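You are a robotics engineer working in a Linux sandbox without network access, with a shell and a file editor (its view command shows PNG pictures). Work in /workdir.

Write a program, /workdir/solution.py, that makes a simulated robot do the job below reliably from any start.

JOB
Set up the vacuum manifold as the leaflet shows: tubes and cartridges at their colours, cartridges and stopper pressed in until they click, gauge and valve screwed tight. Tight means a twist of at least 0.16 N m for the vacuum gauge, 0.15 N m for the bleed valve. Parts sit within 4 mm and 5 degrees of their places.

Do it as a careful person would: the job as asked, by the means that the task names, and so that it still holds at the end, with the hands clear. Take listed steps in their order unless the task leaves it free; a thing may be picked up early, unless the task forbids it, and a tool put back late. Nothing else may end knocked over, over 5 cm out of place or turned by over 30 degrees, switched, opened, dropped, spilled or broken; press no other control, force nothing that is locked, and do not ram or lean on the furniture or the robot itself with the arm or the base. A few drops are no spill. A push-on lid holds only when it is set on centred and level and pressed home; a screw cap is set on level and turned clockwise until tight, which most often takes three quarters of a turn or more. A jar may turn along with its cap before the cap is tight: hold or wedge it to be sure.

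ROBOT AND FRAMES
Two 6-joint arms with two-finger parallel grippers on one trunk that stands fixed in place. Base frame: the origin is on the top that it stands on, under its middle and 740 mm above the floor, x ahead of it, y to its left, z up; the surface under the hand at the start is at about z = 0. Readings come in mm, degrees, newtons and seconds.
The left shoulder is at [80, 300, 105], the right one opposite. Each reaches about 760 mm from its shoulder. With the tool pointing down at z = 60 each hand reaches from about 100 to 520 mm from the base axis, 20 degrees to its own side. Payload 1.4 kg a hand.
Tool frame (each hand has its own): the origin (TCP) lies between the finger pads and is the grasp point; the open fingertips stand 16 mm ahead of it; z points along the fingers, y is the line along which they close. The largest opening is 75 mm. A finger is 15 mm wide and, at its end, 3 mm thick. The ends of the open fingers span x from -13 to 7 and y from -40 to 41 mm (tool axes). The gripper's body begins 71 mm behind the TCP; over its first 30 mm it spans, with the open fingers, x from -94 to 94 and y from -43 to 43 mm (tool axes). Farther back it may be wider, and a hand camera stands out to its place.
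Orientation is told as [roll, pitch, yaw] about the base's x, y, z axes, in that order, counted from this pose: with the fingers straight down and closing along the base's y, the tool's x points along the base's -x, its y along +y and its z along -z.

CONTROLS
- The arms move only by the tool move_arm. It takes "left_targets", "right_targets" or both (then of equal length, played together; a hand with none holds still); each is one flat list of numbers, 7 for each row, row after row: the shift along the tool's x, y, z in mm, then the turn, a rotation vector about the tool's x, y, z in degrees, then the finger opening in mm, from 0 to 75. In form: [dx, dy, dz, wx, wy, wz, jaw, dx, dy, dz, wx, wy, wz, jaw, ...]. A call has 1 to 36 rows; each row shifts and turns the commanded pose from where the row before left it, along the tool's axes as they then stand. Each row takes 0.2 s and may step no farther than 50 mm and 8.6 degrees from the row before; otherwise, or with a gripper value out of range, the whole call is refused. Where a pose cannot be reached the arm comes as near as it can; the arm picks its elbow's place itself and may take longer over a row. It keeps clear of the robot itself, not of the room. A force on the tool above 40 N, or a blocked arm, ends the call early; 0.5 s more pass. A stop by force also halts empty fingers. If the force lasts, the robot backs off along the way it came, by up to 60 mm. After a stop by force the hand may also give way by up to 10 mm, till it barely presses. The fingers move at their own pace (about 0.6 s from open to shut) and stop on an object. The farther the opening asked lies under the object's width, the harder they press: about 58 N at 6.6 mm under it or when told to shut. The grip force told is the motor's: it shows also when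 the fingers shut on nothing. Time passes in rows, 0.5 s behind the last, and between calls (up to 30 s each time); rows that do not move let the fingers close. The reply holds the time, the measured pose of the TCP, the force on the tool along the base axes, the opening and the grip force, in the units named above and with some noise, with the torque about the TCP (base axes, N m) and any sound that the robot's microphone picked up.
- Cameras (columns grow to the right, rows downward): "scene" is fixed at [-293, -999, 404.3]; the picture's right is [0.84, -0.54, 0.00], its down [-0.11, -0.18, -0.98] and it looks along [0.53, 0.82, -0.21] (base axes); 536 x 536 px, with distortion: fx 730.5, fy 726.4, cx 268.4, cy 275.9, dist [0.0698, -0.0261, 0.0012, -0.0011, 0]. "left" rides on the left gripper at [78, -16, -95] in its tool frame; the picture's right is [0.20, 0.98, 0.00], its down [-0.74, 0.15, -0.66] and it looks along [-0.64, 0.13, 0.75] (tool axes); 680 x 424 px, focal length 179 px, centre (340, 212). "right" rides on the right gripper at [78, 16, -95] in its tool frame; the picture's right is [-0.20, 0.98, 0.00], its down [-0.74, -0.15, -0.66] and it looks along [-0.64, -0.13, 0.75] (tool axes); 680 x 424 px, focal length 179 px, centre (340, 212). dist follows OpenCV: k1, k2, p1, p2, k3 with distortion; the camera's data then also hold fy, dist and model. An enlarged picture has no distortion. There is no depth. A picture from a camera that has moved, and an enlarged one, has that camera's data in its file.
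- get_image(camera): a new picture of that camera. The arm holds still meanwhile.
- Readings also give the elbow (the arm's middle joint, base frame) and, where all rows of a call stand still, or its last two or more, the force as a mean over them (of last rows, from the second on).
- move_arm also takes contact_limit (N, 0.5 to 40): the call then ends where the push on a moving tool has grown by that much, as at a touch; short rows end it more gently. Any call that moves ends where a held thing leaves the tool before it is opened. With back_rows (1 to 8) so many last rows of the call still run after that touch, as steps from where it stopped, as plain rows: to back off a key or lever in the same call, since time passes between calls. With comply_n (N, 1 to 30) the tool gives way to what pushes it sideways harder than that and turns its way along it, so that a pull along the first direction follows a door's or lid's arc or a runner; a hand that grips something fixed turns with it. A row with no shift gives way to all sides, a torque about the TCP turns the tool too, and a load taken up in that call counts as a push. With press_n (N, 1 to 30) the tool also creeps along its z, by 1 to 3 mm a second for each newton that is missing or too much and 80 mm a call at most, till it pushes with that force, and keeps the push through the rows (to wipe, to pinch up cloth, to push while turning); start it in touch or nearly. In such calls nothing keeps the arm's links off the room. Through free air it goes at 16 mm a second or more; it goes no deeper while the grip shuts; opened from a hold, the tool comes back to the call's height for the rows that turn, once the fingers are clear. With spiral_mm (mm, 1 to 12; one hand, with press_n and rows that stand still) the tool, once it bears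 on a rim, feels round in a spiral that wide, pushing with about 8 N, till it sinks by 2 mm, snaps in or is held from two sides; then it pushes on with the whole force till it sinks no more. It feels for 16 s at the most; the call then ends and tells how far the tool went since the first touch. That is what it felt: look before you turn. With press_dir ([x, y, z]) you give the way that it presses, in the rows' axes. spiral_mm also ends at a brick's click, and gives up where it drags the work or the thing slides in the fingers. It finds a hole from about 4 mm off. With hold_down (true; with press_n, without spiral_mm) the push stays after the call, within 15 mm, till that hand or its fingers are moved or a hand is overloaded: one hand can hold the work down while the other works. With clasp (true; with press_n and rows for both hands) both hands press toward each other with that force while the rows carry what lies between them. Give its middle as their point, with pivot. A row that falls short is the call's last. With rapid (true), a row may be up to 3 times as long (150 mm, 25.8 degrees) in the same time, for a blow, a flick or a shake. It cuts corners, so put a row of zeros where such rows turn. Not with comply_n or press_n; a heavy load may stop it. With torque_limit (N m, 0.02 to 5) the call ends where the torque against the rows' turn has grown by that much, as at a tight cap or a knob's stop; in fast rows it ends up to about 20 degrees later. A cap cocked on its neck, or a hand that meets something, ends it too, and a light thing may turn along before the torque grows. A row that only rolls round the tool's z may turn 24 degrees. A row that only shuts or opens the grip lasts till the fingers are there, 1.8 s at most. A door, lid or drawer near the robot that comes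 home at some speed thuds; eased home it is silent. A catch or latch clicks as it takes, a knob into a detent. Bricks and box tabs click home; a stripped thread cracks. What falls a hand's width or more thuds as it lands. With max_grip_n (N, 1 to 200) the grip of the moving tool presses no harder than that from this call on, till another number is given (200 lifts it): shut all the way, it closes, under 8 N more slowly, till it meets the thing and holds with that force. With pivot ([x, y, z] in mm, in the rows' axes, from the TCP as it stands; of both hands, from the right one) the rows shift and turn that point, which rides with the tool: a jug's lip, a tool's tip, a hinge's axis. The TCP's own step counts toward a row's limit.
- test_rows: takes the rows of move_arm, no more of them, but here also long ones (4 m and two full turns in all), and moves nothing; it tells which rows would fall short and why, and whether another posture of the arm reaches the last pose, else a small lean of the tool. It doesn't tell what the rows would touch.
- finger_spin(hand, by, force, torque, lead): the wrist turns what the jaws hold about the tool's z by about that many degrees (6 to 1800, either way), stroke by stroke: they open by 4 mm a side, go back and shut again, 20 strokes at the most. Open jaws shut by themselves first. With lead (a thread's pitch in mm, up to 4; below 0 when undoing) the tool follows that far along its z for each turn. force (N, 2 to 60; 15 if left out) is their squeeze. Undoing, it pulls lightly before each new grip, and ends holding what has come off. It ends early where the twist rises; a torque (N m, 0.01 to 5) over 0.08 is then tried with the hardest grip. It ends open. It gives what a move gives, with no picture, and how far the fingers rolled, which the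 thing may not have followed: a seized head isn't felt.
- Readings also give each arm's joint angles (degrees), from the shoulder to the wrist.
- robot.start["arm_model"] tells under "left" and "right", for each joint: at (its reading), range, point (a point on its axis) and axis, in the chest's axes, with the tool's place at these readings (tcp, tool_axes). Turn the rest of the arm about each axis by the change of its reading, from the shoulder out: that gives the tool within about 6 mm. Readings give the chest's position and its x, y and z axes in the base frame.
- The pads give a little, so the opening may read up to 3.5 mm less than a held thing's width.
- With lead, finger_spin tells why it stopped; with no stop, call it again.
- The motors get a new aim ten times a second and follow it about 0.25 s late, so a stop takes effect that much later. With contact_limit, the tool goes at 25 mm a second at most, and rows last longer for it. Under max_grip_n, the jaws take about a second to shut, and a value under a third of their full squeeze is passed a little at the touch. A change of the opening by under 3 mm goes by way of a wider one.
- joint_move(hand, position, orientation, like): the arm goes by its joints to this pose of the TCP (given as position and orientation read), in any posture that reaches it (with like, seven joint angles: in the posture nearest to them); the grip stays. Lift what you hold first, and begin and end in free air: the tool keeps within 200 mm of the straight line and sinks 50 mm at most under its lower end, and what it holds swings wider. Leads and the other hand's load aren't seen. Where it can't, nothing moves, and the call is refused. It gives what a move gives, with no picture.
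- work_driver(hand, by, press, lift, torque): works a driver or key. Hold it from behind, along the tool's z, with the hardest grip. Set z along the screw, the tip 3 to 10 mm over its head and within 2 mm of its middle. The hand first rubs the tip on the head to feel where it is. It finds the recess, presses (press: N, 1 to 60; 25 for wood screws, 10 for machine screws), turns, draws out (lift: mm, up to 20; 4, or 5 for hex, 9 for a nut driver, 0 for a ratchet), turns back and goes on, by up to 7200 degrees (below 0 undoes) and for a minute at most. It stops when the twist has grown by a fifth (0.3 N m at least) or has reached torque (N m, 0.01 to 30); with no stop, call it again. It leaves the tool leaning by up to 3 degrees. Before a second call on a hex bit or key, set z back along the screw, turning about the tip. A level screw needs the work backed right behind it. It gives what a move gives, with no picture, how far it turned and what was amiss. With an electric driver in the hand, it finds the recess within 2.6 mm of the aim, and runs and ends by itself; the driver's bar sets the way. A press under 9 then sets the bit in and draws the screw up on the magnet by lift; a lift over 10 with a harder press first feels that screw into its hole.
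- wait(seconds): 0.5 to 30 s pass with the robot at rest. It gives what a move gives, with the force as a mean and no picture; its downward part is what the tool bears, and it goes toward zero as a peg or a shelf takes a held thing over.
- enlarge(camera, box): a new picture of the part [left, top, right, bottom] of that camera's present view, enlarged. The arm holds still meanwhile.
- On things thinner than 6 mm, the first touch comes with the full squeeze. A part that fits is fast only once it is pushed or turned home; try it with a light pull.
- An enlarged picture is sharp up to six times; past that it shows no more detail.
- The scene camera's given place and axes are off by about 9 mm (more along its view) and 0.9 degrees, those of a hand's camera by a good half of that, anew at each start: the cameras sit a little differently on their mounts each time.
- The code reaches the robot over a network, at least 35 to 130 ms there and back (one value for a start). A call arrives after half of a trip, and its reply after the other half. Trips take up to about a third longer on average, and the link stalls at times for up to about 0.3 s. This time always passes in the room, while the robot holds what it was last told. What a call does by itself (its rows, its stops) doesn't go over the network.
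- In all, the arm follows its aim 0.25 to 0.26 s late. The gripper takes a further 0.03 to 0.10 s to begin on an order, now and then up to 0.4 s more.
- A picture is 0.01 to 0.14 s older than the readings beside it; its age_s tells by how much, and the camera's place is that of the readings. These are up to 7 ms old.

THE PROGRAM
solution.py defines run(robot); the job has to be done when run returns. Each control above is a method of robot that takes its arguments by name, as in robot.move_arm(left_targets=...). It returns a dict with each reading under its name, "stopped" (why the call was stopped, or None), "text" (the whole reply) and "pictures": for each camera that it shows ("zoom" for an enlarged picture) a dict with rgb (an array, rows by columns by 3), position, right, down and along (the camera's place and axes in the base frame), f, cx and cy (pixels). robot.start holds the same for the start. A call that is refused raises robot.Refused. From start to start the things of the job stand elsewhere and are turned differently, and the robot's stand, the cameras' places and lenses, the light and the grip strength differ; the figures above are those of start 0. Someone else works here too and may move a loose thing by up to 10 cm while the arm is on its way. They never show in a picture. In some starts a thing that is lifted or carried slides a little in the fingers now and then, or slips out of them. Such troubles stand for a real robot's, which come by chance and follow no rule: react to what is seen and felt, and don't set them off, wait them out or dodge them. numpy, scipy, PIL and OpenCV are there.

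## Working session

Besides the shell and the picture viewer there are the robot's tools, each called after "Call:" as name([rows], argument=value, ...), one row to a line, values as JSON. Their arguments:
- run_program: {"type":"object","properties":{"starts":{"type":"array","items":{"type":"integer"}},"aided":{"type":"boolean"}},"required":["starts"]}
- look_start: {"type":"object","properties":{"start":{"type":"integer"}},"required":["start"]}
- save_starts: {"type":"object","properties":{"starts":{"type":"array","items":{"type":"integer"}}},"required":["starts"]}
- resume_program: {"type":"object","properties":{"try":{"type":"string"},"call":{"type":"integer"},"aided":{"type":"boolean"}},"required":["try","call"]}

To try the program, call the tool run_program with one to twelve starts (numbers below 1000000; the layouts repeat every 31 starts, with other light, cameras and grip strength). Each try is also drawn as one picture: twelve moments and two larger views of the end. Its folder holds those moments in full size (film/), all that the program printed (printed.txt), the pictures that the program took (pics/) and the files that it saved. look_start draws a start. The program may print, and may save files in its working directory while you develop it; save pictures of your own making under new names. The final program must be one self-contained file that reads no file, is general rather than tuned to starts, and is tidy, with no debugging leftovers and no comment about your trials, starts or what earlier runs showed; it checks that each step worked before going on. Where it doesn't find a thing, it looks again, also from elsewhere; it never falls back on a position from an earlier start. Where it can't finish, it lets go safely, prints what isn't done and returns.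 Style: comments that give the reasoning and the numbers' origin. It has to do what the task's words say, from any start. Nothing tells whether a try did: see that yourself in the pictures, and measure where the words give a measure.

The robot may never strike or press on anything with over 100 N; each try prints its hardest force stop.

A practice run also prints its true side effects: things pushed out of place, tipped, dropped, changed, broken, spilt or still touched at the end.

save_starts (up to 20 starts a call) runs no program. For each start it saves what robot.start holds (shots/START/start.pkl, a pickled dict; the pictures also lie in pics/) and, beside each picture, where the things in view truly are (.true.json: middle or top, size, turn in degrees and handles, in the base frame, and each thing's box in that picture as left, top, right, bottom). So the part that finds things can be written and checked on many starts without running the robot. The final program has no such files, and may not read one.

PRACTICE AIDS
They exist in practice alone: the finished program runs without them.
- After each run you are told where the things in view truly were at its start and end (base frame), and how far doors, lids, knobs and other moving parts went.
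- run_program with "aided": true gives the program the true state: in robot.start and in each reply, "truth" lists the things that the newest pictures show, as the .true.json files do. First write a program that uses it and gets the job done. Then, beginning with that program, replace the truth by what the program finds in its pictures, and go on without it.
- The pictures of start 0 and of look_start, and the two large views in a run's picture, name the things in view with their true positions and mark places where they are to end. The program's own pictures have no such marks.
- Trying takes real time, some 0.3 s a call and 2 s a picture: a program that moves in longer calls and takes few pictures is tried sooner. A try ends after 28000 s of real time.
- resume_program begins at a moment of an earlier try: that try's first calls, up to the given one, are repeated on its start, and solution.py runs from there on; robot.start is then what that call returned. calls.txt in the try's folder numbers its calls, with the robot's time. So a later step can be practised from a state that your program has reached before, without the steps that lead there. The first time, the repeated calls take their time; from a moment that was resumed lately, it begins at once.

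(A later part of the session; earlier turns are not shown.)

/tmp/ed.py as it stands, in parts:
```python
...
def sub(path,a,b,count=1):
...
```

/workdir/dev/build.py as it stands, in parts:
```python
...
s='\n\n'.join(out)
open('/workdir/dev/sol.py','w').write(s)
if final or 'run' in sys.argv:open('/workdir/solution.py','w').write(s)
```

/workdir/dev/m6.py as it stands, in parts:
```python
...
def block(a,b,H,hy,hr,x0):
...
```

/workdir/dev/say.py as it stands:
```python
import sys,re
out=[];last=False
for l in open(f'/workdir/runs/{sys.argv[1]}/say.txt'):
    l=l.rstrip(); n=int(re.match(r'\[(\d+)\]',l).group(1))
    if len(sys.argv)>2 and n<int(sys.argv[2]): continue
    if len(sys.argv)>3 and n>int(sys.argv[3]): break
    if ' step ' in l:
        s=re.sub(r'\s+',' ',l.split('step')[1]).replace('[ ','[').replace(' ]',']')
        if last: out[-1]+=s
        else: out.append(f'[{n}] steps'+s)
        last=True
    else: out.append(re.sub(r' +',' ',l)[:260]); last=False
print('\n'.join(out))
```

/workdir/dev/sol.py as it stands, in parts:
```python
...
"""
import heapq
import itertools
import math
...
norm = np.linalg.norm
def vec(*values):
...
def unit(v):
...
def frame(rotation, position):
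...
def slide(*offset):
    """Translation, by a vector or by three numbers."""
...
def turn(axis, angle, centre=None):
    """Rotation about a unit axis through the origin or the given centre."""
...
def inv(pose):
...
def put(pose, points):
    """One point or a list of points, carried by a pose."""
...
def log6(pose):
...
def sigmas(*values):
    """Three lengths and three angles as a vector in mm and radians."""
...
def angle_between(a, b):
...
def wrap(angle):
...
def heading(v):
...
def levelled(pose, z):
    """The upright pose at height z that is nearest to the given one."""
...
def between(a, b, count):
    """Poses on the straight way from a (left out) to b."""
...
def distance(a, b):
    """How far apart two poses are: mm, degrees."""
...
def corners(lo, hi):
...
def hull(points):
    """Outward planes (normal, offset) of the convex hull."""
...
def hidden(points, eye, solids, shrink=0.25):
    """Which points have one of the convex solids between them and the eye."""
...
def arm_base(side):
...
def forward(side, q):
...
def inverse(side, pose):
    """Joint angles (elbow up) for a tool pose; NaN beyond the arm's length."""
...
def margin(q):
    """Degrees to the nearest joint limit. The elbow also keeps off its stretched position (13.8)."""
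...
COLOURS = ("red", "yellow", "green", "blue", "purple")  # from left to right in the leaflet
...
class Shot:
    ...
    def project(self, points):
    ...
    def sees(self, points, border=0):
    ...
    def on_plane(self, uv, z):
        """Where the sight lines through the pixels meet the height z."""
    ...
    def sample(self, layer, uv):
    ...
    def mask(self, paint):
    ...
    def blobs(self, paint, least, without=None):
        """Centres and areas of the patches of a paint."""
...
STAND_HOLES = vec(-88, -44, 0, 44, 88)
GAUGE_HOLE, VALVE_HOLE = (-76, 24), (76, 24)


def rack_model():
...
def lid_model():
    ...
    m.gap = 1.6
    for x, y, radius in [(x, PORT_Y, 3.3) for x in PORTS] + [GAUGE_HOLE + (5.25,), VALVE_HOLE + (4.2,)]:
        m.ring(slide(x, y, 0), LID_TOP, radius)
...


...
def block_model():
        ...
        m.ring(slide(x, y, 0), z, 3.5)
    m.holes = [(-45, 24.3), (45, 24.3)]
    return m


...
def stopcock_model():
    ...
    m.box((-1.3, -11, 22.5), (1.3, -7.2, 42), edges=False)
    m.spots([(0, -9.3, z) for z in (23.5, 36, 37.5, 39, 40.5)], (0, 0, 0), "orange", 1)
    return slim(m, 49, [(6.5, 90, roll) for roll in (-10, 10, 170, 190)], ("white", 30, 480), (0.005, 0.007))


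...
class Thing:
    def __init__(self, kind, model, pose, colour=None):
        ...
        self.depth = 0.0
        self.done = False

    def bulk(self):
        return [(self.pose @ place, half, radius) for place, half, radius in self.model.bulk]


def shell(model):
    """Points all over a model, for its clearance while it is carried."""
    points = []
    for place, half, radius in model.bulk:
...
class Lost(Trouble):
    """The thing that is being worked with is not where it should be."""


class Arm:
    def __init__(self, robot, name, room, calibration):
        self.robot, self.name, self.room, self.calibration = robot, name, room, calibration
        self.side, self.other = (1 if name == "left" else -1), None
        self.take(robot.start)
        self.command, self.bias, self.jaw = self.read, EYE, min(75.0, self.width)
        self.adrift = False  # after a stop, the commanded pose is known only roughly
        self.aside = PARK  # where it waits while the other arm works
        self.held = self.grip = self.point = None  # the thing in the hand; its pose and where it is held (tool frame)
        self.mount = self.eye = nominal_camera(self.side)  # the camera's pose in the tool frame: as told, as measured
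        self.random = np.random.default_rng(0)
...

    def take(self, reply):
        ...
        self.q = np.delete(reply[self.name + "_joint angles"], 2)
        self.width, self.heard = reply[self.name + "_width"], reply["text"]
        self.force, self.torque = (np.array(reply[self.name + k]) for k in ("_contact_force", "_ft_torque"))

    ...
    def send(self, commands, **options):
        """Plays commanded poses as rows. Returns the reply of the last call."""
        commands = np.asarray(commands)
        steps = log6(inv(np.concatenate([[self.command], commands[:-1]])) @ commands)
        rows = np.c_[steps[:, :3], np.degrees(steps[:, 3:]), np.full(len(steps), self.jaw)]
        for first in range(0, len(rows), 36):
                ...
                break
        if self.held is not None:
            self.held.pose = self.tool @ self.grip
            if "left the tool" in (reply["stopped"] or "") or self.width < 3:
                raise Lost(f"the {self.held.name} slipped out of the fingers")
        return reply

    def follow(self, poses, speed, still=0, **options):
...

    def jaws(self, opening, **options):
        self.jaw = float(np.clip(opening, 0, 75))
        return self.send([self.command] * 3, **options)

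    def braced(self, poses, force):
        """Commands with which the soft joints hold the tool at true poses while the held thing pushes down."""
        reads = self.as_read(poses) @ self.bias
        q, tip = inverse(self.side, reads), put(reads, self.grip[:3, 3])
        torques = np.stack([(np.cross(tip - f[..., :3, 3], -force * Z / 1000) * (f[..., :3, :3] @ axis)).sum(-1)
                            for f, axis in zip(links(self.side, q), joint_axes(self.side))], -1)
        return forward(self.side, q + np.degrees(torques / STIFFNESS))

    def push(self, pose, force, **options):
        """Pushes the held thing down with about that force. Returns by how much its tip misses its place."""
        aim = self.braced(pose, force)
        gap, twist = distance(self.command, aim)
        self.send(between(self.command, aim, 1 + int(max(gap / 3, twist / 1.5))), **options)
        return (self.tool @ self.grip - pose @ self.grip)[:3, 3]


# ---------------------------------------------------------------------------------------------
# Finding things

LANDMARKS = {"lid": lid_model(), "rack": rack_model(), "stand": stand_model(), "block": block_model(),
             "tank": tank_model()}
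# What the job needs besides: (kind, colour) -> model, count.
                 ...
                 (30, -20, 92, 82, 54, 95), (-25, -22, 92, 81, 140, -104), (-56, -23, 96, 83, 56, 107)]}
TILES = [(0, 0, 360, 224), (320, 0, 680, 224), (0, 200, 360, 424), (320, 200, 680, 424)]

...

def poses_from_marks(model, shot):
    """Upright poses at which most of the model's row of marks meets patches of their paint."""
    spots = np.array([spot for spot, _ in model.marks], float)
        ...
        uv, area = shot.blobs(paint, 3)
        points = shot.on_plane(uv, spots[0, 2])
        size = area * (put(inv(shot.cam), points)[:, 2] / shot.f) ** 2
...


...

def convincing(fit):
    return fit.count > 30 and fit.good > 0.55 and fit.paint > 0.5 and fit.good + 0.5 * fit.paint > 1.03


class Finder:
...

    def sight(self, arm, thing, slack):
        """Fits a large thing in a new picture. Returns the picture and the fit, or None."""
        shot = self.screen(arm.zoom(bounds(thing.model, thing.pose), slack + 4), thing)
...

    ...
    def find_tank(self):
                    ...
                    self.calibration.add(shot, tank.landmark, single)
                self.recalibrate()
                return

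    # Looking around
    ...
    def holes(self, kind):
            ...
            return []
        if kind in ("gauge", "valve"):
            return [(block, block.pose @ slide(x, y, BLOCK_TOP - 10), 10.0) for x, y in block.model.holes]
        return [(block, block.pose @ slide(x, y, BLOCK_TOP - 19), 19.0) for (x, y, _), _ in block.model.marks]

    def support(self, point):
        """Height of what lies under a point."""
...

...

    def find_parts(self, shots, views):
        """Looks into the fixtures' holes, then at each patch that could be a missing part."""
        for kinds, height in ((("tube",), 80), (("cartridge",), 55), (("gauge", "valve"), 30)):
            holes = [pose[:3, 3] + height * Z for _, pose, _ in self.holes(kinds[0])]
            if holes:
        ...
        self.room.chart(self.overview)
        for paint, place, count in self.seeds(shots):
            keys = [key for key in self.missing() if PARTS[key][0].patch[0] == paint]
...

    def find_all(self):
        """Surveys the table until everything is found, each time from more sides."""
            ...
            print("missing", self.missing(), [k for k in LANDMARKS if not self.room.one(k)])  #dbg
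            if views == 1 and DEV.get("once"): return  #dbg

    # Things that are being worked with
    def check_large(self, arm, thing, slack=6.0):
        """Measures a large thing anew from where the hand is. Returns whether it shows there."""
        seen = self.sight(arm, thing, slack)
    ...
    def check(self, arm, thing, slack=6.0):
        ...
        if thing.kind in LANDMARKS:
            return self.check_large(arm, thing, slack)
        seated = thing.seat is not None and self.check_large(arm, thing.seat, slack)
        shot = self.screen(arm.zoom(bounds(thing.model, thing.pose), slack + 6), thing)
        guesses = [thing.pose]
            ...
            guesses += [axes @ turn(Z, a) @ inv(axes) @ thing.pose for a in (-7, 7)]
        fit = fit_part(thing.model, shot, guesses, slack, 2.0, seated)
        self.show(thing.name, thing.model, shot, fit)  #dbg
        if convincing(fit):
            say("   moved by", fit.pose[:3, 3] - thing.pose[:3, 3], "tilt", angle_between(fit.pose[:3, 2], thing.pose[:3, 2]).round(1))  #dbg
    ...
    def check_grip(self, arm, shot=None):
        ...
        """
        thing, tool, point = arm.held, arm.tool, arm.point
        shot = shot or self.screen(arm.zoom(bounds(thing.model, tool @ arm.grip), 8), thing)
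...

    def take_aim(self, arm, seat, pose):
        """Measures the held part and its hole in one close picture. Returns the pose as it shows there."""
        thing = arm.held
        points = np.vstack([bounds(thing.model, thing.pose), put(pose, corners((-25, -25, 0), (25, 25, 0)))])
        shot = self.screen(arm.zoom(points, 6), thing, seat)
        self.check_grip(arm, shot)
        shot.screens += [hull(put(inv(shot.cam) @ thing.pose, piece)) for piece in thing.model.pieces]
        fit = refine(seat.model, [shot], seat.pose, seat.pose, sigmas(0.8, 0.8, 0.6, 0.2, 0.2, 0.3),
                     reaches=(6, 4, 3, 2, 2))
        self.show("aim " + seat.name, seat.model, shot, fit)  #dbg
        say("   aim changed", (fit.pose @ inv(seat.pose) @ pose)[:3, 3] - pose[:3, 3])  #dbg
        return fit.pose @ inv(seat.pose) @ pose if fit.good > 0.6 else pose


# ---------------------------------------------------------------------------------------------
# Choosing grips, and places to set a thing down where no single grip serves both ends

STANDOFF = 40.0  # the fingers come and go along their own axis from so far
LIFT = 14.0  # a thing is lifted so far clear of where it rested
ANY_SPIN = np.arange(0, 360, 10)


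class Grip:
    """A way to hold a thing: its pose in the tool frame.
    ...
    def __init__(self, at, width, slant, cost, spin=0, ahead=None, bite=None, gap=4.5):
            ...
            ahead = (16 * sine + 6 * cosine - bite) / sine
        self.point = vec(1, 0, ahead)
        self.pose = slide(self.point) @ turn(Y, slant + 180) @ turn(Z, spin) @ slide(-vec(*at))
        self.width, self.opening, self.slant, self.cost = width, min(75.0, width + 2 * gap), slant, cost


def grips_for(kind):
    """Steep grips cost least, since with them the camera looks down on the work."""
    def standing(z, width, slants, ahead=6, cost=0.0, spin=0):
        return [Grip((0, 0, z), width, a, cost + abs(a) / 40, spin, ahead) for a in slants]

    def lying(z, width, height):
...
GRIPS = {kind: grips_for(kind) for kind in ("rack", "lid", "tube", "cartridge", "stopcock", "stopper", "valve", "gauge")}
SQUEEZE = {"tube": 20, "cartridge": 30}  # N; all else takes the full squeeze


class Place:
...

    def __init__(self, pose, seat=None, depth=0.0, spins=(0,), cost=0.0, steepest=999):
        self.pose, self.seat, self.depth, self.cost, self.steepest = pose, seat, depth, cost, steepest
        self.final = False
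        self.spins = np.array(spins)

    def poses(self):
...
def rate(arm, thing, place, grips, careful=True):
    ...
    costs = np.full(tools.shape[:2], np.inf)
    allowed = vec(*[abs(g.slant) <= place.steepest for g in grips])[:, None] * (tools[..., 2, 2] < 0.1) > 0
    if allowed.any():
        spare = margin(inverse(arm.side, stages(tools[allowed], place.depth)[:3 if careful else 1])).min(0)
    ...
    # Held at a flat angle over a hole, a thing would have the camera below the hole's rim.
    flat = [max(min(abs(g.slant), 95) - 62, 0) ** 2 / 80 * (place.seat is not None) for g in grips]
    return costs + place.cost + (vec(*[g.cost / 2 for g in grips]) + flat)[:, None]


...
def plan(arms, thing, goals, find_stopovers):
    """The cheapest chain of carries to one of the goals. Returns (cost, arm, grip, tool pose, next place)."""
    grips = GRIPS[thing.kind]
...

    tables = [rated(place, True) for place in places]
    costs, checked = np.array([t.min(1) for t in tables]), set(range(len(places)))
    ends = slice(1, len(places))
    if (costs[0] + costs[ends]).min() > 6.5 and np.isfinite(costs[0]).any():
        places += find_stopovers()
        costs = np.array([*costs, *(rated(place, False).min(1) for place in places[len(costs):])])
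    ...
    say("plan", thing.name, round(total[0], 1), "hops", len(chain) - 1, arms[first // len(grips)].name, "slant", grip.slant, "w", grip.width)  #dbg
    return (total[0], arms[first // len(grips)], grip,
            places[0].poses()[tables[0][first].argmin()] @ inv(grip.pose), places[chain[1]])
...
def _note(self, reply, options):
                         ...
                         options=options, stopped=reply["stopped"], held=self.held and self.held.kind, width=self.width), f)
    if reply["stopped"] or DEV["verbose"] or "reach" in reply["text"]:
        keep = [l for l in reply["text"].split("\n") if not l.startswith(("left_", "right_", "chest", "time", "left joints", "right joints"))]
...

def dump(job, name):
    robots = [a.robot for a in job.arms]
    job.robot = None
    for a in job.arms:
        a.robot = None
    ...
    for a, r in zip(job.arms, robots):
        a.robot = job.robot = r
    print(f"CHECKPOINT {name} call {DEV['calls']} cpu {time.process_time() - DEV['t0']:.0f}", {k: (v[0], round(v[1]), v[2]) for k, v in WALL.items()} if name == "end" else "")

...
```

```bash
cd /workdir && python3 dev/say.py 023_start9 | grep -E "free|arc|\] h |plan|shut" | sed -E 's/ dq .* tau \[[^]]*\]//' | cut -c1-120; python3 dev/say.py 023_start9 | grep -E "\] a " | sed -E 's/ dq .* tau \[[^]]*\]//' | head -12; python3 dev/say.py 024_start9 | grep "391" | head -1 | cut -c150-; grep -h "391\]" runs/024_start9/say.txt | head -1 | cut -c150-; sed -n 150,317p src/b_vision.py
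```

```text
[182] plan valve 0.6 hops 1 left slant 22.5 w 25.8
[202] arc -30 70
[207] h 3.5 [76.2 22.8 18.2] tilt 0.2 F [ 3.9 -2.8 2.5] Tz 0.0 24.5
[208] h 2.0 [76.7 23.5 16.9] tilt 0.1 F [ 2.4 -0.7 1.9] Tz 0.05 24.5
[209] h 0.5 [76.7 23.3 16.3] tilt 0.1 F [ 3.7 -3.2 4.3] Tz 0.02 24.5
[210] h -1.0 [76.7 23.4 16.1] tilt 0.3 F [ 2.9 -2.1 7.6] Tz 0.05 24.5
[219] free [76.9 22.8 15.9] 1.8658497219806662
[225] shut [76.3 23.8 16.4] tilt 0.4 F [-3.2 3.1 -0.6] Tz -0.01 25.2
[234] free [76.8 23.2 11.9] 1.5895174787402713
[239] shut [76.1 23.5 14.9] tilt 0.0 F [ 2.6 -0.5 0.8] Tz -0.01 25.2
[246] free [77.1 23.3 11.3] 2.657428257982696
[251] shut [76.3 23. 14.3] tilt 0.2 F [ 2.9 -3.2 2.2] Tz -0.02 25.1
[260] free [77. 23.6 10.3] 0.104024109575871
[265] shut [75.8 22.8 13.8] tilt 0.1 F [ 3.6 -1.7 3.6] Tz 0.0 25.1
[274] free [77.2 22.8 10.9] 2.945087652581402
[280] shut [76.8 22.6 14.3] tilt 0.3 F [-0.9 -0.4 0.6] Tz 0.03 25.1
[288] free [77.2 22.5 10.7] 1.449803500156452
[294] shut [77.3 22.7 14.3] tilt 0.1 F [ 0. 0.4 -1.2] Tz -0.01 25.1
[301] free [77. 22.8 10.1] 1.5905484490778252
[307] shut [76.8 23.7 14.2] tilt 0.1 F [0. 0.1 0. ] Tz 0.0 25.0
[314] free [76.9 22.7 10.2] 1.529415502189886
[320] shut [76. 23.5 13.2] tilt 0.1 F [-1.4 0.2 0.5] Tz 0.02 25.0
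[328] free [77.6 22.7 8.9] 0.5402731305384827
[334] shut [77. 24.2 13.3] tilt 0.3 F [-0.1 0.4 -0.6] Tz -0.01 25.1
[343] free [76.6 22.9 9.4] 1.4347853635776864
[349] shut [76.5 24.4 13.4] tilt 0.3 F [ 0. 0.2 -0.4] Tz 0.0 25.0
[358] free [76.7 23. 9.5] 0.24414909844412566
[364] shut [76.6 24.2 12.6] tilt 0.4 F [-0.4 0.4 -0.1] Tz -0.01 25.1
[371] free [76.9 22.9 9.1] 0.2737615898052478
[376] shut [76.4 23.8 13.4] tilt 0.3 F [-1.5 -0.7 -0.2] Tz 0.01 25.1
[212] a 45.0 [77.5 24.6 16.2] tilt 0.4 F [ 3.3 -3.1 6.4] Tz 0.1 25.0
[213] a 20.0 [78.1 24.5 15.9] tilt 0.8 F [ 2.2 -0.8 4.1] Tz 0.05 25.0
[214] a -5.0 [77.8 25.2 15.9] tilt 0.5 F [-3.8 0.7 -2.6] Tz 0.07 25.0
[215] a -30.0 [76. 24.5 15.6] tilt 0.1 F [-2.1 -0.7 -1.2] Tz 0.02 25.0
[226] a 45.0 [76. 23.9 15.8] tilt 0.4 F [ 1.2 -1.9 2.1] Tz 0.12 25.2
[227] a 20.0 [76.1 24. 15.4] tilt 0.4 F [-2.6 0.8 -0.2] Tz 0.08 25.0
[228] a -5.0 [75.9 24.1 15. ] tilt 0.1 F [-6.2 2.7 0. ] Tz 0.09 25.1
[229] a -30.0 [76.4 24. 15. ] tilt 0.2 F [-5.9 3.1 -0.2] Tz 0.12 25.1
[240] a 45.0 [75.9 23.2 14.4] tilt 0.3 F [ 3.8 -3. 6. ] Tz 0.11 25.1
[241] a 20.0 [75.3 23.4 14.2] tilt 0.4 F [-0.5 -2.1 3.5] Tz 0.09 25.1
[242] a -5.0 [75.3 23.7 14. ] tilt 0.3 F [0.4 0.4 4.4] Tz 0.06 25.1
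[243] a -30.0 [75.3 24.1 13.7] tilt 0.2 F [-5.3 1.8 -0.2] Tz 0.06 25.1
rew by the amount asked; the commanded pose is now the measured one
que grew by the amount asked; the commanded pose is now the measured one
        for a, b in zip(ends, ends[1:] + ends[:1]):
            self.line(a, b, trim)

    def ring(self, place, z, radius):
        a = np.linspace(0, 2 * np.pi, max(10, int(6.3 * radius / self.gap)), endpoint=False)
        self.points.append(put(place, np.c_[radius * np.cos(a), radius * np.sin(a), 0 * a + z]))
        self.tangents.append(np.c_[-np.sin(a), np.cos(a), 0 * a] @ place[:3, :3].T)

    def piece(self, points, opaque):
        self.pieces.append(points)
        if opaque:
            self.solids.append(hull(points))

    def box(self, lo, hi, edges=True, opaque=True):
        lo, hi, ends = vec(*lo), vec(*hi), corners(lo, hi)
        self.piece(ends, opaque)
        self.bulk.append((slide((lo + hi) / 2), (hi - lo) / 2, 0.0))
        for i, k in itertools.product(range(8), (1, 2, 4)):
            if edges and not i & k and norm(ends[i] - ends[i | k]) > 5:
                self.line(ends[i], ends[i | k], 2)

    def cone(self, z0, z1, r0, r1=None, rims=(1, 1), place=EYE, opaque=True, paint=None):
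        r1 = r0 if r1 is None else r1
        self.cones.append((place, z0, z1, r0, r1))
        a = np.arange(12) * np.pi / 6
        self.piece(put(place, np.vstack([np.c_[r * np.cos(a), r * np.sin(a), 0 * a + z]
                                         for r, z in ((r0, z0), (r1, z1))])), opaque)
        radius = max(r0, r1)
        self.bulk.append((place @ slide(0, 0, (z0 + z1) / 2), vec(radius, radius, (z1 - z0) / 2), radius))
        for drawn, z, r in zip(rims, (z0, z1), (r0, r1)):
            if drawn:
                self.ring(place, z, r)
        if paint:
            normals = np.repeat(np.c_[np.cos(a), np.sin(a), 0 * a], 3, 0)
            spots = normals * r0 * 0.9 + np.outer(np.tile(np.linspace(z0, z1, 5)[1:-1], 12), Z)
            self.paints.append((put(place, spots), normals @ place[:3, :3].T, paint, 1 if paint == "white" else 3))

    def spots(self, points, normal, paint, weight):
        self.paints.append((np.array(points, float), np.tile(vec(*normal), (len(points), 1)), paint, weight))

    def edges(self, eye):
        """The edge points seen from the eye and their directions, with the cones' silhouettes."""
        points, tangents = list(self.points), list(self.tangents)
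        for place, z0, z1, r0, r1 in self.cones:
            e, slope = put(inv(place), eye), (r1 - r0) / (z1 - z0)
            cosine = (r0 + slope * (e[2] - z0)) / math.hypot(e[0], e[1])
            if abs(cosine) < 1:
                count = max(2, int((z1 - z0) / self.gap))
                z = z0 + (z1 - z0) * (np.arange(count) + 0.5) / count
                for a in math.atan2(e[1], e[0]) + vec(1, -1) * math.acos(cosine):
                    out = vec(math.cos(a), math.sin(a), 0)
                    points.append(put(place, np.outer(r0 + slope * (z - z0), out) + np.outer(z, Z)))
                    tangents.append(np.tile(place[:3, :3] @ unit(slope * out + Z), (count, 1)))
        for centre, radius in self.bowls:  # lower halves of balls
            ray, a = unit(eye - centre), np.linspace(0, 2 * np.pi, int(8 * radius / self.gap))[:, None]
            out = np.cos(a) * unit(np.cross(ray, Z)) + np.sin(a) * unit(np.cross(ray, np.cross(ray, Z)))
            points.append((centre + radius * out)[out[:, 2] < 0])
            tangents.append(np.cross(ray, out)[out[:, 2] < 0])
        points, tangents = np.vstack(points), np.vstack(tangents)
        seen = ~hidden(2 * points - eye, eye, self.contour) if self.contour else ~hidden(points, eye, self.solids)
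        return points[seen], tangents[seen]


def outline(model, shot, pose):
    """The model's visible edge points: in its own frame, in pixels, and their normals in the picture."""
    local = inv(shot.cam) @ pose
    points, tangents = model.edges(inv(local)[:3, 3])
    ahead = put(local, points)
    uv = shot.pixels(ahead)
    along = shot.pixels(ahead + 0.1 * tangents @ local[:3, :3].T) - uv
    keep = (ahead[:, 2] > 20) & shot.inside(uv, 3) & (norm(along, axis=1) * ahead[:, 2] > 0.02 * shot.f)
    keep[keep] = ~hidden(ahead[keep], np.zeros(3), shot.screens, -1.0)
    along = unit(along[keep])
    return points[keep], uv[keep], np.c_[along[:, 1], -along[:, 0]]


def snap(image, uv, normals, reach):
    """For each point, the offset along its normal of the best edge within reach px, and its strength."""
    step = 0.5 if reach < 5 else 1.0
    offsets, across = np.arange(-reach - 2, reach + 2.01, step), np.c_[-normals[:, 1], normals[:, 0]]
    profile = 0
    for side in (-1.5, 0, 1.5):
        at = ((uv + side * across)[:, None] + offsets[:, None] * normals[:, None]).astype("f")
        profile = profile + cv2.remap(image, at[..., 0], at[..., 1], cv2.INTER_LINEAR,
                                      borderMode=cv2.BORDER_REPLICATE) / 3
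    k = int(1 / step)
    slope, offsets = norm(profile[:, 2 * k:] - profile[:, :-2 * k], axis=2) / 3.46, offsets[k:-k]
    peak = (slope[:, 1:-1] >= slope[:, 2:]) & (slope[:, 1:-1] > slope[:, :-2])
    score = np.where(peak, np.sqrt(slope[:, 1:-1]) * np.exp(-(offsets[1:-1] / reach) ** 2), 0)
    best, rows = score.argmax(1) + 1, np.arange(len(uv))
    a, b, c = slope[rows, best - 1], slope[rows, best], slope[rows, best + 1]
    fine = np.clip(0.5 * (a - c) / np.minimum(a - 2 * b + c, -1e-6), -0.5, 0.5)
    return offsets[best] + step * fine, np.where(score.max(1) > 0, b, 0)


def shifted(model, shot, pose, reach, step=2):
    """(score, pose) after the shift across the picture, within reach px, that best meets the edges."""
    points, uv, normals = outline(model, shot, pose)
    if len(points) < 10:
        return 0.0, pose
    k = int(reach / step) + 1
    maps = np.pad(shot.edge_maps(model.layer, step), ((0, 0), (k + 1, k + 1), (k + 1, k + 1)))
    directions = np.rint(np.arctan2(normals[:, 1], normals[:, 0]) * 8 / np.pi).astype(int) % 8
    total = np.zeros((2 * k + 1, 2 * k + 1), "f")
    for d, (u, v) in zip(directions, np.rint((uv + 0.5) / step - 0.5).astype(int) + 1):
        total += maps[d, v:v + 2 * k + 1, u:u + 2 * k + 1]
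    v, u = np.unravel_index(total.argmax(), total.shape)
    depth = np.median(put(inv(shot.cam) @ pose, points)[:, 2])
    return total.max() / len(points), slide(shot.cam[:3, :3] @ vec(u - k, v - k, 0) * step * depth / shot.f) @ pose


class Fit:
    """A fitted pose, the share of its edge points that meet an edge, their number, and its information."""

    def __init__(self, pose, good=0.0, count=0, information=None):
        self.pose, self.good, self.count, self.information = pose, good, count, information


def refine(model, shots, pose, prior, spread, axes=None, reaches=(8, 6, 4, 3, 2, 2)):
    """Robust least-squares fit of the outline to the pictures.

    The pose is drawn toward prior, with the given spread along and about the frame axes.
    """
    carry = adjoint(inv(prior) @ (prior if axes is None else axes)) * spread
    # What looks smaller seems to be farther away; that share of the fit is taken back at the end.
    ray, (small, unsure) = np.r_[-put(inv(prior), shots[0].cam[:3, 3]), 0, 0, 0], model.small
    ray[2] += getattr(model, "length", 0) / 2
    stiffness = np.linalg.inv(carry @ carry.T + unsure ** 2 * np.outer(ray, ray))
    prior, pose = prior @ exp6(small * ray), pose @ exp6(small * ray)
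    for reach in reaches:
        rows, gaps, strengths = [], [], []
        for shot in shots:
            points, uv, normals = outline(model, shot, pose)
            if len(points):
                gap, strength = snap(shot.layer(model.layer), uv, normals, reach)
                local = inv(shot.cam) @ pose
                p = put(local, points)
                pull = (np.c_[normals, -(normals * p[:, :2]).sum(1) / p[:, 2]] * shot.f / p[:, 2:]) @ local[:3, :3]
                rows.append(np.c_[pull, np.cross(points, pull)])
                gaps.append(gap)
                strengths.append(strength)
        if sum(map(len, gaps)) < 10:
            return Fit(pose)
        rows, gaps, strengths = np.vstack(rows), np.concatenate(gaps), np.concatenate(strengths)
        trust = strengths ** 2 / (strengths ** 2 + 4 * model.faint ** 2) / max(1, 0.15 * reach ** 2)
        x, away = np.zeros(6), log6(inv(prior) @ pose)
        for scale in reach * vec(1, 0.6, 0.35, 0.25):
            weighted = rows.T * trust / (1 + ((gaps - rows @ x) / scale) ** 2) ** 2
            information = weighted @ rows + stiffness
            x = np.linalg.solve(information, weighted @ gaps - stiffness @ away)
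        pose = pose @ exp6(x)
    tolerance = np.maximum(1, (0.3 if model.layer == "rgb" else 0.6) * norm(rows[:, :3], axis=1))  # px
    met = (abs(gaps - rows @ x) < tolerance) & (strengths > model.faint)
    small += unsure ** 2 * ray @ stiffness @ log6(inv(prior) @ pose)
    return Fit(pose @ exp6(-small * ray), met.mean(), len(met), information)


def paint_score(model, shot, poses):
    """For each pose, how well the spots of the model that face the camera show their paints (0..1)."""
    total = weights = 0
    for points, normals, paint, weight in model.paints:
        world = put(poses, points)
        facing = (unit(shot.cam[:3, 3] - world) * (put(poses, points + normals) - world)).sum(-1)
        seen = shot.sees(world.reshape(-1, 3)).reshape(world.shape[:-1]) & ((facing > 0.2) | ~normals.any(1))
        total = total + weight * (shot.sample(shot.mask(paint), shot.project(world)) & seen).sum(-1) / np.maximum(
            seen.sum(-1), 3)
        weights = weights + weight * np.minimum(seen.sum(-1) / 3, 1)
    return total / np.maximum(weights, 1.5)
```

```bash
cd /workdir && sed -n 1,135p src/b_vision.py; sed -n 262,270p src/g_find.py; free -m
```

```text
# ---------------------------------------------------------------------------------------------
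# Pictures and the fitting of outlines

COLOURS = ("red", "yellow", "green", "blue", "purple")  # from left to right in the leaflet

# Hue, its tolerance and the least saturation of each paint. The table has the blue bands' hue
# at less than half their saturation.
PAINTS = {"red": (0, 11, 0.45), "orange": (22, 9, 0.45), "yellow": (42, 13, 0.5), "green": (137, 30, 0.35),
          "blue": (219, 14, 0.6), "purple": (272, 24, 0.35)}


class Shot:
    """A picture, white-balanced, with its camera and the layers that are derived from it."""

    def __init__(self, picture, gains):
        self.rgb, self.gains, self.f = picture["rgb"], gains, picture["f"]
        self.centre = vec(picture["cx"], picture["cy"]) - 0.5
        self.size = vec(*self.rgb.shape[1::-1])
        u, _, v = np.linalg.svd(np.array([picture["right"], picture["down"], picture["along"]]).T)
        self.read = frame(u @ v, picture["position"])
        self.cam = self.read
        self.screens = []  # convex solids, in the camera's frame, that hide what lies behind them
        self.cache = {}

    def pixels(self, local):
        return self.centre + self.f * local[..., :2] / np.maximum(local[..., 2:], 1)

    def project(self, points):
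        return self.pixels(put(inv(self.cam), points))

    def inside(self, uv, border=0):
        return (uv >= border).all(-1) & (uv < self.size - 1 - border).all(-1)

    def sees(self, points, border=0):
        local = put(inv(self.cam), points)
        return (local[:, 2] > 20) & self.inside(self.pixels(local), border) & ~hidden(
            local, np.zeros(3), self.screens, -1.0)

    def on_plane(self, uv, z):
        """Where the sight lines through the pixels meet the height z."""
        flat = (np.asarray(uv, float) - self.centre) / self.f
        rays = np.concatenate([flat, np.ones_like(flat[..., :1])], -1) @ self.cam[:3, :3].T
        return self.cam[:3, 3] + rays * (z - self.cam[2, 3]) / np.minimum(rays[..., 2:], -1e-3)

    def sample(self, layer, uv):
        ij = np.clip(np.rint(uv), 0, self.size - 1).astype(int)
        return layer[ij[..., 1], ij[..., 0]]

    def cached(self, key, make):
        if key not in self.cache:
            self.cache[key] = make()
        return self.cache[key]

    @property
    def image(self):
        return self.cached("image", lambda: cv2.GaussianBlur(self.rgb * self.gains.astype("f"), (0, 0), 0.7))

    @property
    def hsv(self):
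        return self.cached("hsv", lambda: cv2.cvtColor(self.image + 4, cv2.COLOR_RGB2HSV))

    @property
    def blueness(self):
        """About 0.3 on the table, in its shadows too, and 0 on what is grey."""
        return self.cached("blueness", lambda: np.log((self.image[..., 2] + 4) / (self.image[..., 0] + 4)))

    @property
    def shade(self):
        """Brightness relative to the table nearby, which takes out exposure and broad shadows."""
        def make():
            grey = self.image.mean(2) + 4
            table = self.mask("table")[::8, ::8].astype("f")
            total = cv2.GaussianBlur(table * grey[::8, ::8], (0, 0), 5) + 0.02 * np.median(grey)
            return grey / cv2.resize(total / (cv2.GaussianBlur(table, (0, 0), 5) + 0.02), grey.shape[::-1])
        return self.cached("shade", make)

    def mask(self, paint):
        def make():
            hue, saturation = self.hsv[..., 0], self.hsv[..., 1]
            if paint in PAINTS:
                middle, width, least = PAINTS[paint]
                return (abs(wrap(hue - middle)) < width) & (saturation > least) & (self.hsv[..., 2] > 40)
            if paint == "table":
                return (abs(hue - 210) < 22) & (saturation > 0.13) & (saturation < 0.58) & (self.hsv[..., 2] > 45)
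            if paint == "bare":  # shiny things mirror the table's colour, but are not as even
                grey = np.log(self.image.mean(2) + 4)
                slope = np.hypot(*(cv2.Sobel(grey, -1, a, 1 - a, scale=1 / 8) for a in (1, 0)))
                return cv2.morphologyEx((self.mask("table") & (slope < 0.04)).astype("u1"), cv2.MORPH_OPEN,
                                        np.ones((6, 6), "u1")) > 0
            if paint == "white":
                return (saturation < 0.17) & (self.shade > 1.12)
            return (abs(self.blueness) < 0.14) & (self.shade < 0.78)
        return self.cached(paint, make)

    def layer(self, name):
        """What edges are sought in. For ribbed parts it is a matte, in which the ribs vanish."""
        def make():
            if name == "brass":
                matte = np.clip(0.15 - self.blueness / 0.7, 0, 1)
            else:
                matte = np.clip(np.maximum((self.blueness - 0.05) / 0.15, (self.shade - 0.7) / 0.3), 0, 1)
            return np.repeat(cv2.GaussianBlur(120 * matte, (0, 0), 0.8)[..., None], 3, 2).astype("f")
        return self.image if name == "rgb" else self.cached(name, make)

    def edge_maps(self, name, step, faint=0.06):
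        """Edge evidence (0..1) in eight directions, at every step-th pixel."""
        def make():
            small = cv2.resize(cv2.GaussianBlur(self.layer(name), (0, 0), 0.4 * step), None,
                               fx=1 / step, fy=1 / step, interpolation=cv2.INTER_AREA)
            gx, gy = (cv2.Sobel(np.log(small + 25), -1, a, 1 - a, scale=0.25) for a in (1, 0))
            xx, yy, xy = (gx * gx).mean(2), (gy * gy).mean(2), (gx * gy).mean(2)
            energy = xx + yy + 1e-12
            strength, maps = energy / (energy + faint ** 2), []
            for a in np.arange(8) * np.pi / 4:
                m = strength * np.maximum(((xx - yy) * math.cos(a) + 2 * xy * math.sin(a)) / energy, 0) ** 2
                maps.append(0.5 * cv2.dilate(m, np.ones((3, 3), "u1")) + 0.5 * cv2.GaussianBlur(m, (0, 0), 0.8))
            return np.array(maps)
        return self.cached((name, step, faint), make)

    def blobs(self, paint, least, without=None):
        """Centres and areas of the patches of a paint."""
        mask = self.mask(paint) if without is None else self.mask(paint) & ~without
        _, _, stats, centres = cv2.connectedComponentsWithStats(mask.astype("u1"))
        keep = 1 + np.flatnonzero(stats[1:, 4] >= least)
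        return centres[keep], stats[keep, 4]


class Model:
    """A thing's shape, built from boxes and cones: edges to fit, paints to check, room that it takes."""

    def __init__(self, gap, layer="rgb", faint=2.0):
        self.gap, self.layer, self.faint = gap, layer, faint
        self.small = (0.0, 0.0)  # blur and ribs make it look smaller than it is: by what share, and the spread of that
        self.points, self.tangents, self.cones, self.bowls = [], [], [], []
        self.pieces, self.solids = [], []  # corners of each convex piece; planes of the opaque ones
        if len(order):
            order = order[arm.clearance(tools[order], arm.width, arm.load) > ROOMY + 5]
        screens = [hull(put(inv(arm.eye), piece)) for piece in hand_pieces(arm.width)]
        solids = [planes @ inv(t.pose) for t in self.room.things if t.landmark is not None for planes in t.model.solids]
        for k in order[:40]:
            local = put(inv(cameras[k]), points)
            seen = (abs(local[:, :2]) < local[:, 2:] * (1.8, 1.12)).all(1) & ~hidden(local, np.zeros(3), screens, -3.0)
            score[k] += 5 * (seen & ~hidden(points, cameras[k, :3, 3], solids, 2.0)).mean()
        for k in sorted(order[:40], key=lambda k: -score[k])[:3]:
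               total        used        free      shared  buff/cache   available
Mem:            3984         296        3747          13         129        3688
Swap:              0           0           0
```

```bash
cd /workdir && cp -r src /tmp/w/src_024 && python3 - <<'E'
import sys; sys.path.insert(0,'dev')
from ed import sub
f='src/f_arm.py'
sub(f,'''    """The thing that is being worked with is not where it should be."""
''','''    """A thing is not where it should be."""

    def __init__(self, thing, why):
        super().__init__(f"the {thing.name} {why}")
        self.thing = thing
''')
sub(f,'''        self.side, self.other = (1 if name == "left" else -1), None
''','''        self.side, self.other = (1 if name == "left" else -1), None
        self.clicked = False  # whether a click has been heard since this was last cleared
''')
sub(f,'''        self.held = self.grip = self.point = None  # the thing in the hand; its pose and where it is held (tool frame)
''','''        self.held = self.choice = None  # the thing in the hand, and the grip that was chosen for it
        self.grip, self.grips = None, []  # its pose in the tool frame, and the single measures of that
        self.closed = 0.0  # the opening at which the fingers met it
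''')
sub(f,'''        self.width, self.heard = reply[self.name + "_width"], reply["text"]
''','''        self.width, self.squeeze = reply[self.name + "_width"], reply[self.name + "_grasp_force"]
        self.clicked |= any("snap" in line or "click" in line for line in reply["text"].splitlines() if "heard" in line)
''')
sub(f,'''        commands = np.asarray(commands)
        steps = log6(inv(np.concatenate([[self.command], commands[:-1]])) @ commands)
''','''        commands = np.concatenate([[self.command], commands])
        gaps, twists = distance(commands[:-1], commands[1:])
        commands = np.concatenate([between(a, b, 1 + int(max(gap / 48, twist / 8.3)))  # a row's limits
                                   for a, b, gap, twist in zip(commands, commands[1:], gaps, twists)])
        steps = log6(inv(np.concatenate([[self.command], commands[:-1]])) @ commands)
''')
sub(f,'''        if self.held is not None:
            self.held.pose = self.tool @ self.grip
            if "left the tool" in (reply["stopped"] or "") or self.width < 3:
                raise Lost(f"the {self.held.name} slipped out of the fingers")
        return reply
''','''        thing = self.held
        if thing is not None:
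            thing.pose = self.tool @ self.grip
            if "left the tool" in (reply["stopped"] or "") or self.width < self.closed / 2 or self.squeeze < 4:
                self.held = None
                raise Lost(thing, "slipped out of the fingers")
        return reply
''')
sub(f,'''    def jaws(self, opening, **options):
        self.jaw = float(np.clip(opening, 0, 75))
        return self.send([self.command] * 3, **options)
''','''    def jaws(self, opening, **options):
        self.jaw = float(np.clip(opening, 0, 75))
        return self.send([self.command] * 2, **options)

    def retreat(self):
        """Draws the empty hand out of close quarters: along the fingers or upward, whichever has more room."""
        tool = self.tool
        ways = np.array([between(tool, slide(0, 0, up) @ tool @ slide(0, 0, -back), 5)
                         for up, back in ((0, 40), (20, 20), (40, 0), (0, 20))])
        gaps = self.clearance(ways.reshape(-1, 4, 4), self.width).reshape(4, 5)
        worth = np.where(margin(inverse(self.side, ways)).min(1) > 0, np.minimum(gaps, 12).sum(1) + (9, 0, 0, 0), -999)
        if self.clearance(tool[None], self.width)[0] < ROOMY and worth.max() > -999:
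            self.line(ways[worth.argmax(), -1])

    def spin(self, pose):
        """By how much the hand is turned about the axis of a thing that it holds at that pose."""
        return heading((inv(pose) @ self.tool @ self.grip)[:3, 0])

    def swing(self, pose, angle, height, still=0, **options):
        """Brings the fingers to the opening last set, then turns the hand about that axis to the angle."""
        now = self.spin(pose)
        spins = np.r_[np.linspace(now, angle, 2 + int(abs(angle - now) / 7))[1:], [angle] * still]
        rows = self.as_read(slide(0, 0, height) @ pose @ turn(Z, spins) @ inv(self.grip)) @ self.bias
        return self.send([self.command, *rows], **options)
''')
sub(f,'''        self.send(between(self.command, aim, 1 + int(max(gap / 3, twist / 1.5))), **options)
''','''        self.send(between(self.command, aim, 1 + int(max(gap / 3, twist / 1.5))))
        say("      push", force, (self.tool @ self.grip - pose @ self.grip)[:3, 3], self.force, self.clicked)  #dbg
''')
sub(f,'def push(self, pose, force, **options):','def push(self, pose, force):')

f='src/e_room.py'
sub(f,'''        self.done = False

''','''        self.done = False
        self.fresh = False  # it has just been seen from a good side
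        self.tried = []  # (arm, grip) of the tries that went wrong

    @property
    def middle(self):
        return put(self.pose, (0, 0, getattr(self.model, "length", 0) / 2))

''')

f='src/c_parts.py'
sub(f,'''    m.spots([(0, -9.3, z) for z in (23.5, 36, 37.5, 39, 40.5)], (0, 0, 0), "orange", 1)
''','''    m.spots(LEVER, (0, 0, 0), "orange", 1)
''')
sub(f,'''GAUGE_HOLE, VALVE_HOLE = (-76, 24), (76, 24)
''','''GAUGE_HOLE, VALVE_HOLE = (-76, 24), (76, 24)
LEVER = np.array([(0, -9.3, z) for z in (23.5, 36, 37.5, 39, 40.5)])  # points on a stopcock's lever
''')
sub(f,"    m.holes = [(-45, 24.3), (45, 24.3)]\n","")
sub(f,'''GAUGE_HOLE, VALVE_HOLE = (-76, 24), (76, 24)
''','''THREADS = {"gauge": (-76, 24), "valve": (76, 24)}  # in the lid
POCKETS = {"gauge": (-45, 24.3), "valve": (45, 24.3)}  # in the block
''')
sub(f,"[GAUGE_HOLE + (5.25,), VALVE_HOLE + (4.2,)]",'[(*THREADS["gauge"], 5.25), (*THREADS["valve"], 4.2)]')

f='src/g_find.py'
sub(f,'''def poses_from_marks(model, shot):
    """Upright poses at which most of the model's row of marks meets patches of their paint."""''','''def poses_from_marks(model, shot, z=0.0):
    """Upright poses at the height z at which most of the model's row of marks meets patches of their paint."""''')
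sub(f,"points = shot.on_plane(uv, spots[0, 2])","points = shot.on_plane(uv, z + spots[0, 2])")
sub(f,'''def convincing(fit):''','''def lever_evidence(model, shot, pose):
    """Above zero if a stopcock's lever shows where this pose has it, below if it should show and does not."""
    spots = put(pose, LEVER)
    seen = shot.sees(spots) & ~hidden(LEVER, put(inv(pose), shot.cam[:3, 3]), model.solids[:5], -0.5)
    return (shot.sample(shot.mask("orange"), shot.project(spots)) - 0.35)[seen].sum()


def convincing(fit):''')
sub(f,'''        if kind in ("gauge", "valve"):
            return [(block, block.pose @ slide(x, y, BLOCK_TOP - 10), 10.0) for x, y in block.model.holes]
''','''        if kind in POCKETS:
            return [(block, block.pose @ slide(*POCKETS[kind], BLOCK_TOP - 10), 10.0)]
''')
t=open(f).read()
a=t.index('    def support(self, point):'); b=t.index('    def find_parts(self')
t=t[:a]+'''    def tops(self):
        """The flat tops that a part could lie on, from the highest down: (thing, height)."""
        return sorted(((t, t.pose[2, 3] + top) for kind, top in TOPS.items() for t in self.room.of_kind(kind)),
                      key=lambda pair: -pair[1])

    def support(self, point):
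        """Height of what lies under a point."""
        return next((top for thing, top in self.tops()
                     if (abs(put(inv(thing.pose), point))[:2] < thing.model.bulk[0][1][:2]).all()), 0.0)

    def landing(self, shot, uv, height):
        """Where a pixel's sight line is so high above what lies under it."""
        for _, top in self.tops():
            if self.support(shot.on_plane(uv, top + height)) == top:
                return shot.on_plane(uv, top + height)
        return shot.on_plane(uv, height)

    def seeds(self, shots):
        """Patches like those of the missing parts that no known thing explains: [paint, place, views]."""
        patches = [PARTS[key][0].patch for key in self.missing()]
        known = [put(t.pose, p) for t in self.room.things if t.kind not in LANDMARKS for p in t.model.pieces]
        known += [put(t.pose, corners((x - 13, y - 7, z), (x + 13, y + 7, z + 1))) for t in self.room.things
                  if t.kind in ("lid", "rack") for (x, y, z), _ in t.model.marks]
        fixtures = [put(t.pose, p) for t, _ in self.tops() for p in t.model.pieces]
        seeds = []
        for shot in shots:
            explained, grey = shot.robot | silhouette(shot, known, 3), silhouette(shot, fixtures, 2)
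            ground = cv2.blur((shot.mask("table") | grey).astype("f"), (int(shot.f / 6),) * 2)
            for paint in {patch[0] for patch in patches}:
                for uv, area in zip(*shot.blobs(paint, 8, grey if paint in ("black", "white") else None)):
                    place = self.landing(shot, uv, 10)
                    local = put(inv(shot.cam), place)
                    size = area * (local[2] / shot.f) ** 2 * local[2] / norm(local)
                    if (any(p == paint and 0.3 < size / usual < 2 for p, _, usual in patches)
                            and not shot.sample(explained, uv) and shot.sample(ground, uv) > 0.35
                            and norm(local) < 2.2 * shot.cam[2, 3] and self.room.open_at(place)):
                        same = [s for s in seeds if s[0] == paint and norm(s[1] - place) < 17]
                        if same:
                            same[0][1] += (place - same[0][1]) / (same[0][2] + 1)
                            same[0][2] += 1
                        else:
                            seeds.append([paint, place, 1])
            shot.cache.clear()
        return sorted(seeds, key=lambda s: -s[2])

    def identify(self, shot, key, place=None):
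        """Seeks a part in a picture: standing in a hole, or lying near the place. Returns it or None."""
        model, found = PARTS[key][0], []
        for fixture, pose, depth in self.holes(key[0]):
            if shot.sees(put(pose, [(0, 0, model.length * 0.7)]), 10)[0] and (
                    paint_score(model, shot, pose) > 0.3 if model.paints else True):
                found.append((fit_part(model, shot, [pose], 4, seated=True), fixture, depth))
        if place is not None:
            paint, z, _ = model.patch
            uv, area = shot.blobs(paint, 0.15 * (shot.f / 30) ** 2 / 9)
            gaps = norm(shot.on_plane(uv, place[2]) - place, axis=1)
            for k in [k for k in np.argsort(-area) if gaps[k] < 30][:2]:
                guesses = []
                for rest in model.rests:
                    spot = put(rest, (0, 0, z))
                    yaws = np.arange(0, 360, 12 if abs(rest[2, 2]) < 0.9 else 360)
                    guesses += list(slide(self.landing(shot, uv[k], spot[2])) @ turn(Z, yaws) @ slide(-spot) @ rest)
                guesses = np.array(guesses)
                if model.paints:
                    guesses = guesses[np.argsort(-paint_score(model, shot, guesses))[:14]]
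                found.append((fit_part(model, shot, guesses, 9, loose=2), None, 0.0))
        for fit, fixture, depth in sorted(found, key=lambda f: -f[0].good - 0.5 * f[0].paint)[:2]:
            self.show(f"{key}", model, shot, fit)  #dbg
            thing = Thing(key[0], model, fit.pose, key[1])
            thing.seat, thing.depth = fixture, depth
            if (convincing(fit) and thing.middle[2] > self.support(thing.middle)
                    and all(norm(t.middle - thing.middle) > 10 for t in self.room.things)):
                return thing
        return None

    def nearest_arm(self, place):
        return min([a for a in self.arms if a.held is None] or self.arms, key=lambda a: norm(place - arm_base(a.side)))

    def inspect(self, place, keys, spread, lying, views=1):
        """Looks closely at a place for the missing parts among keys."""
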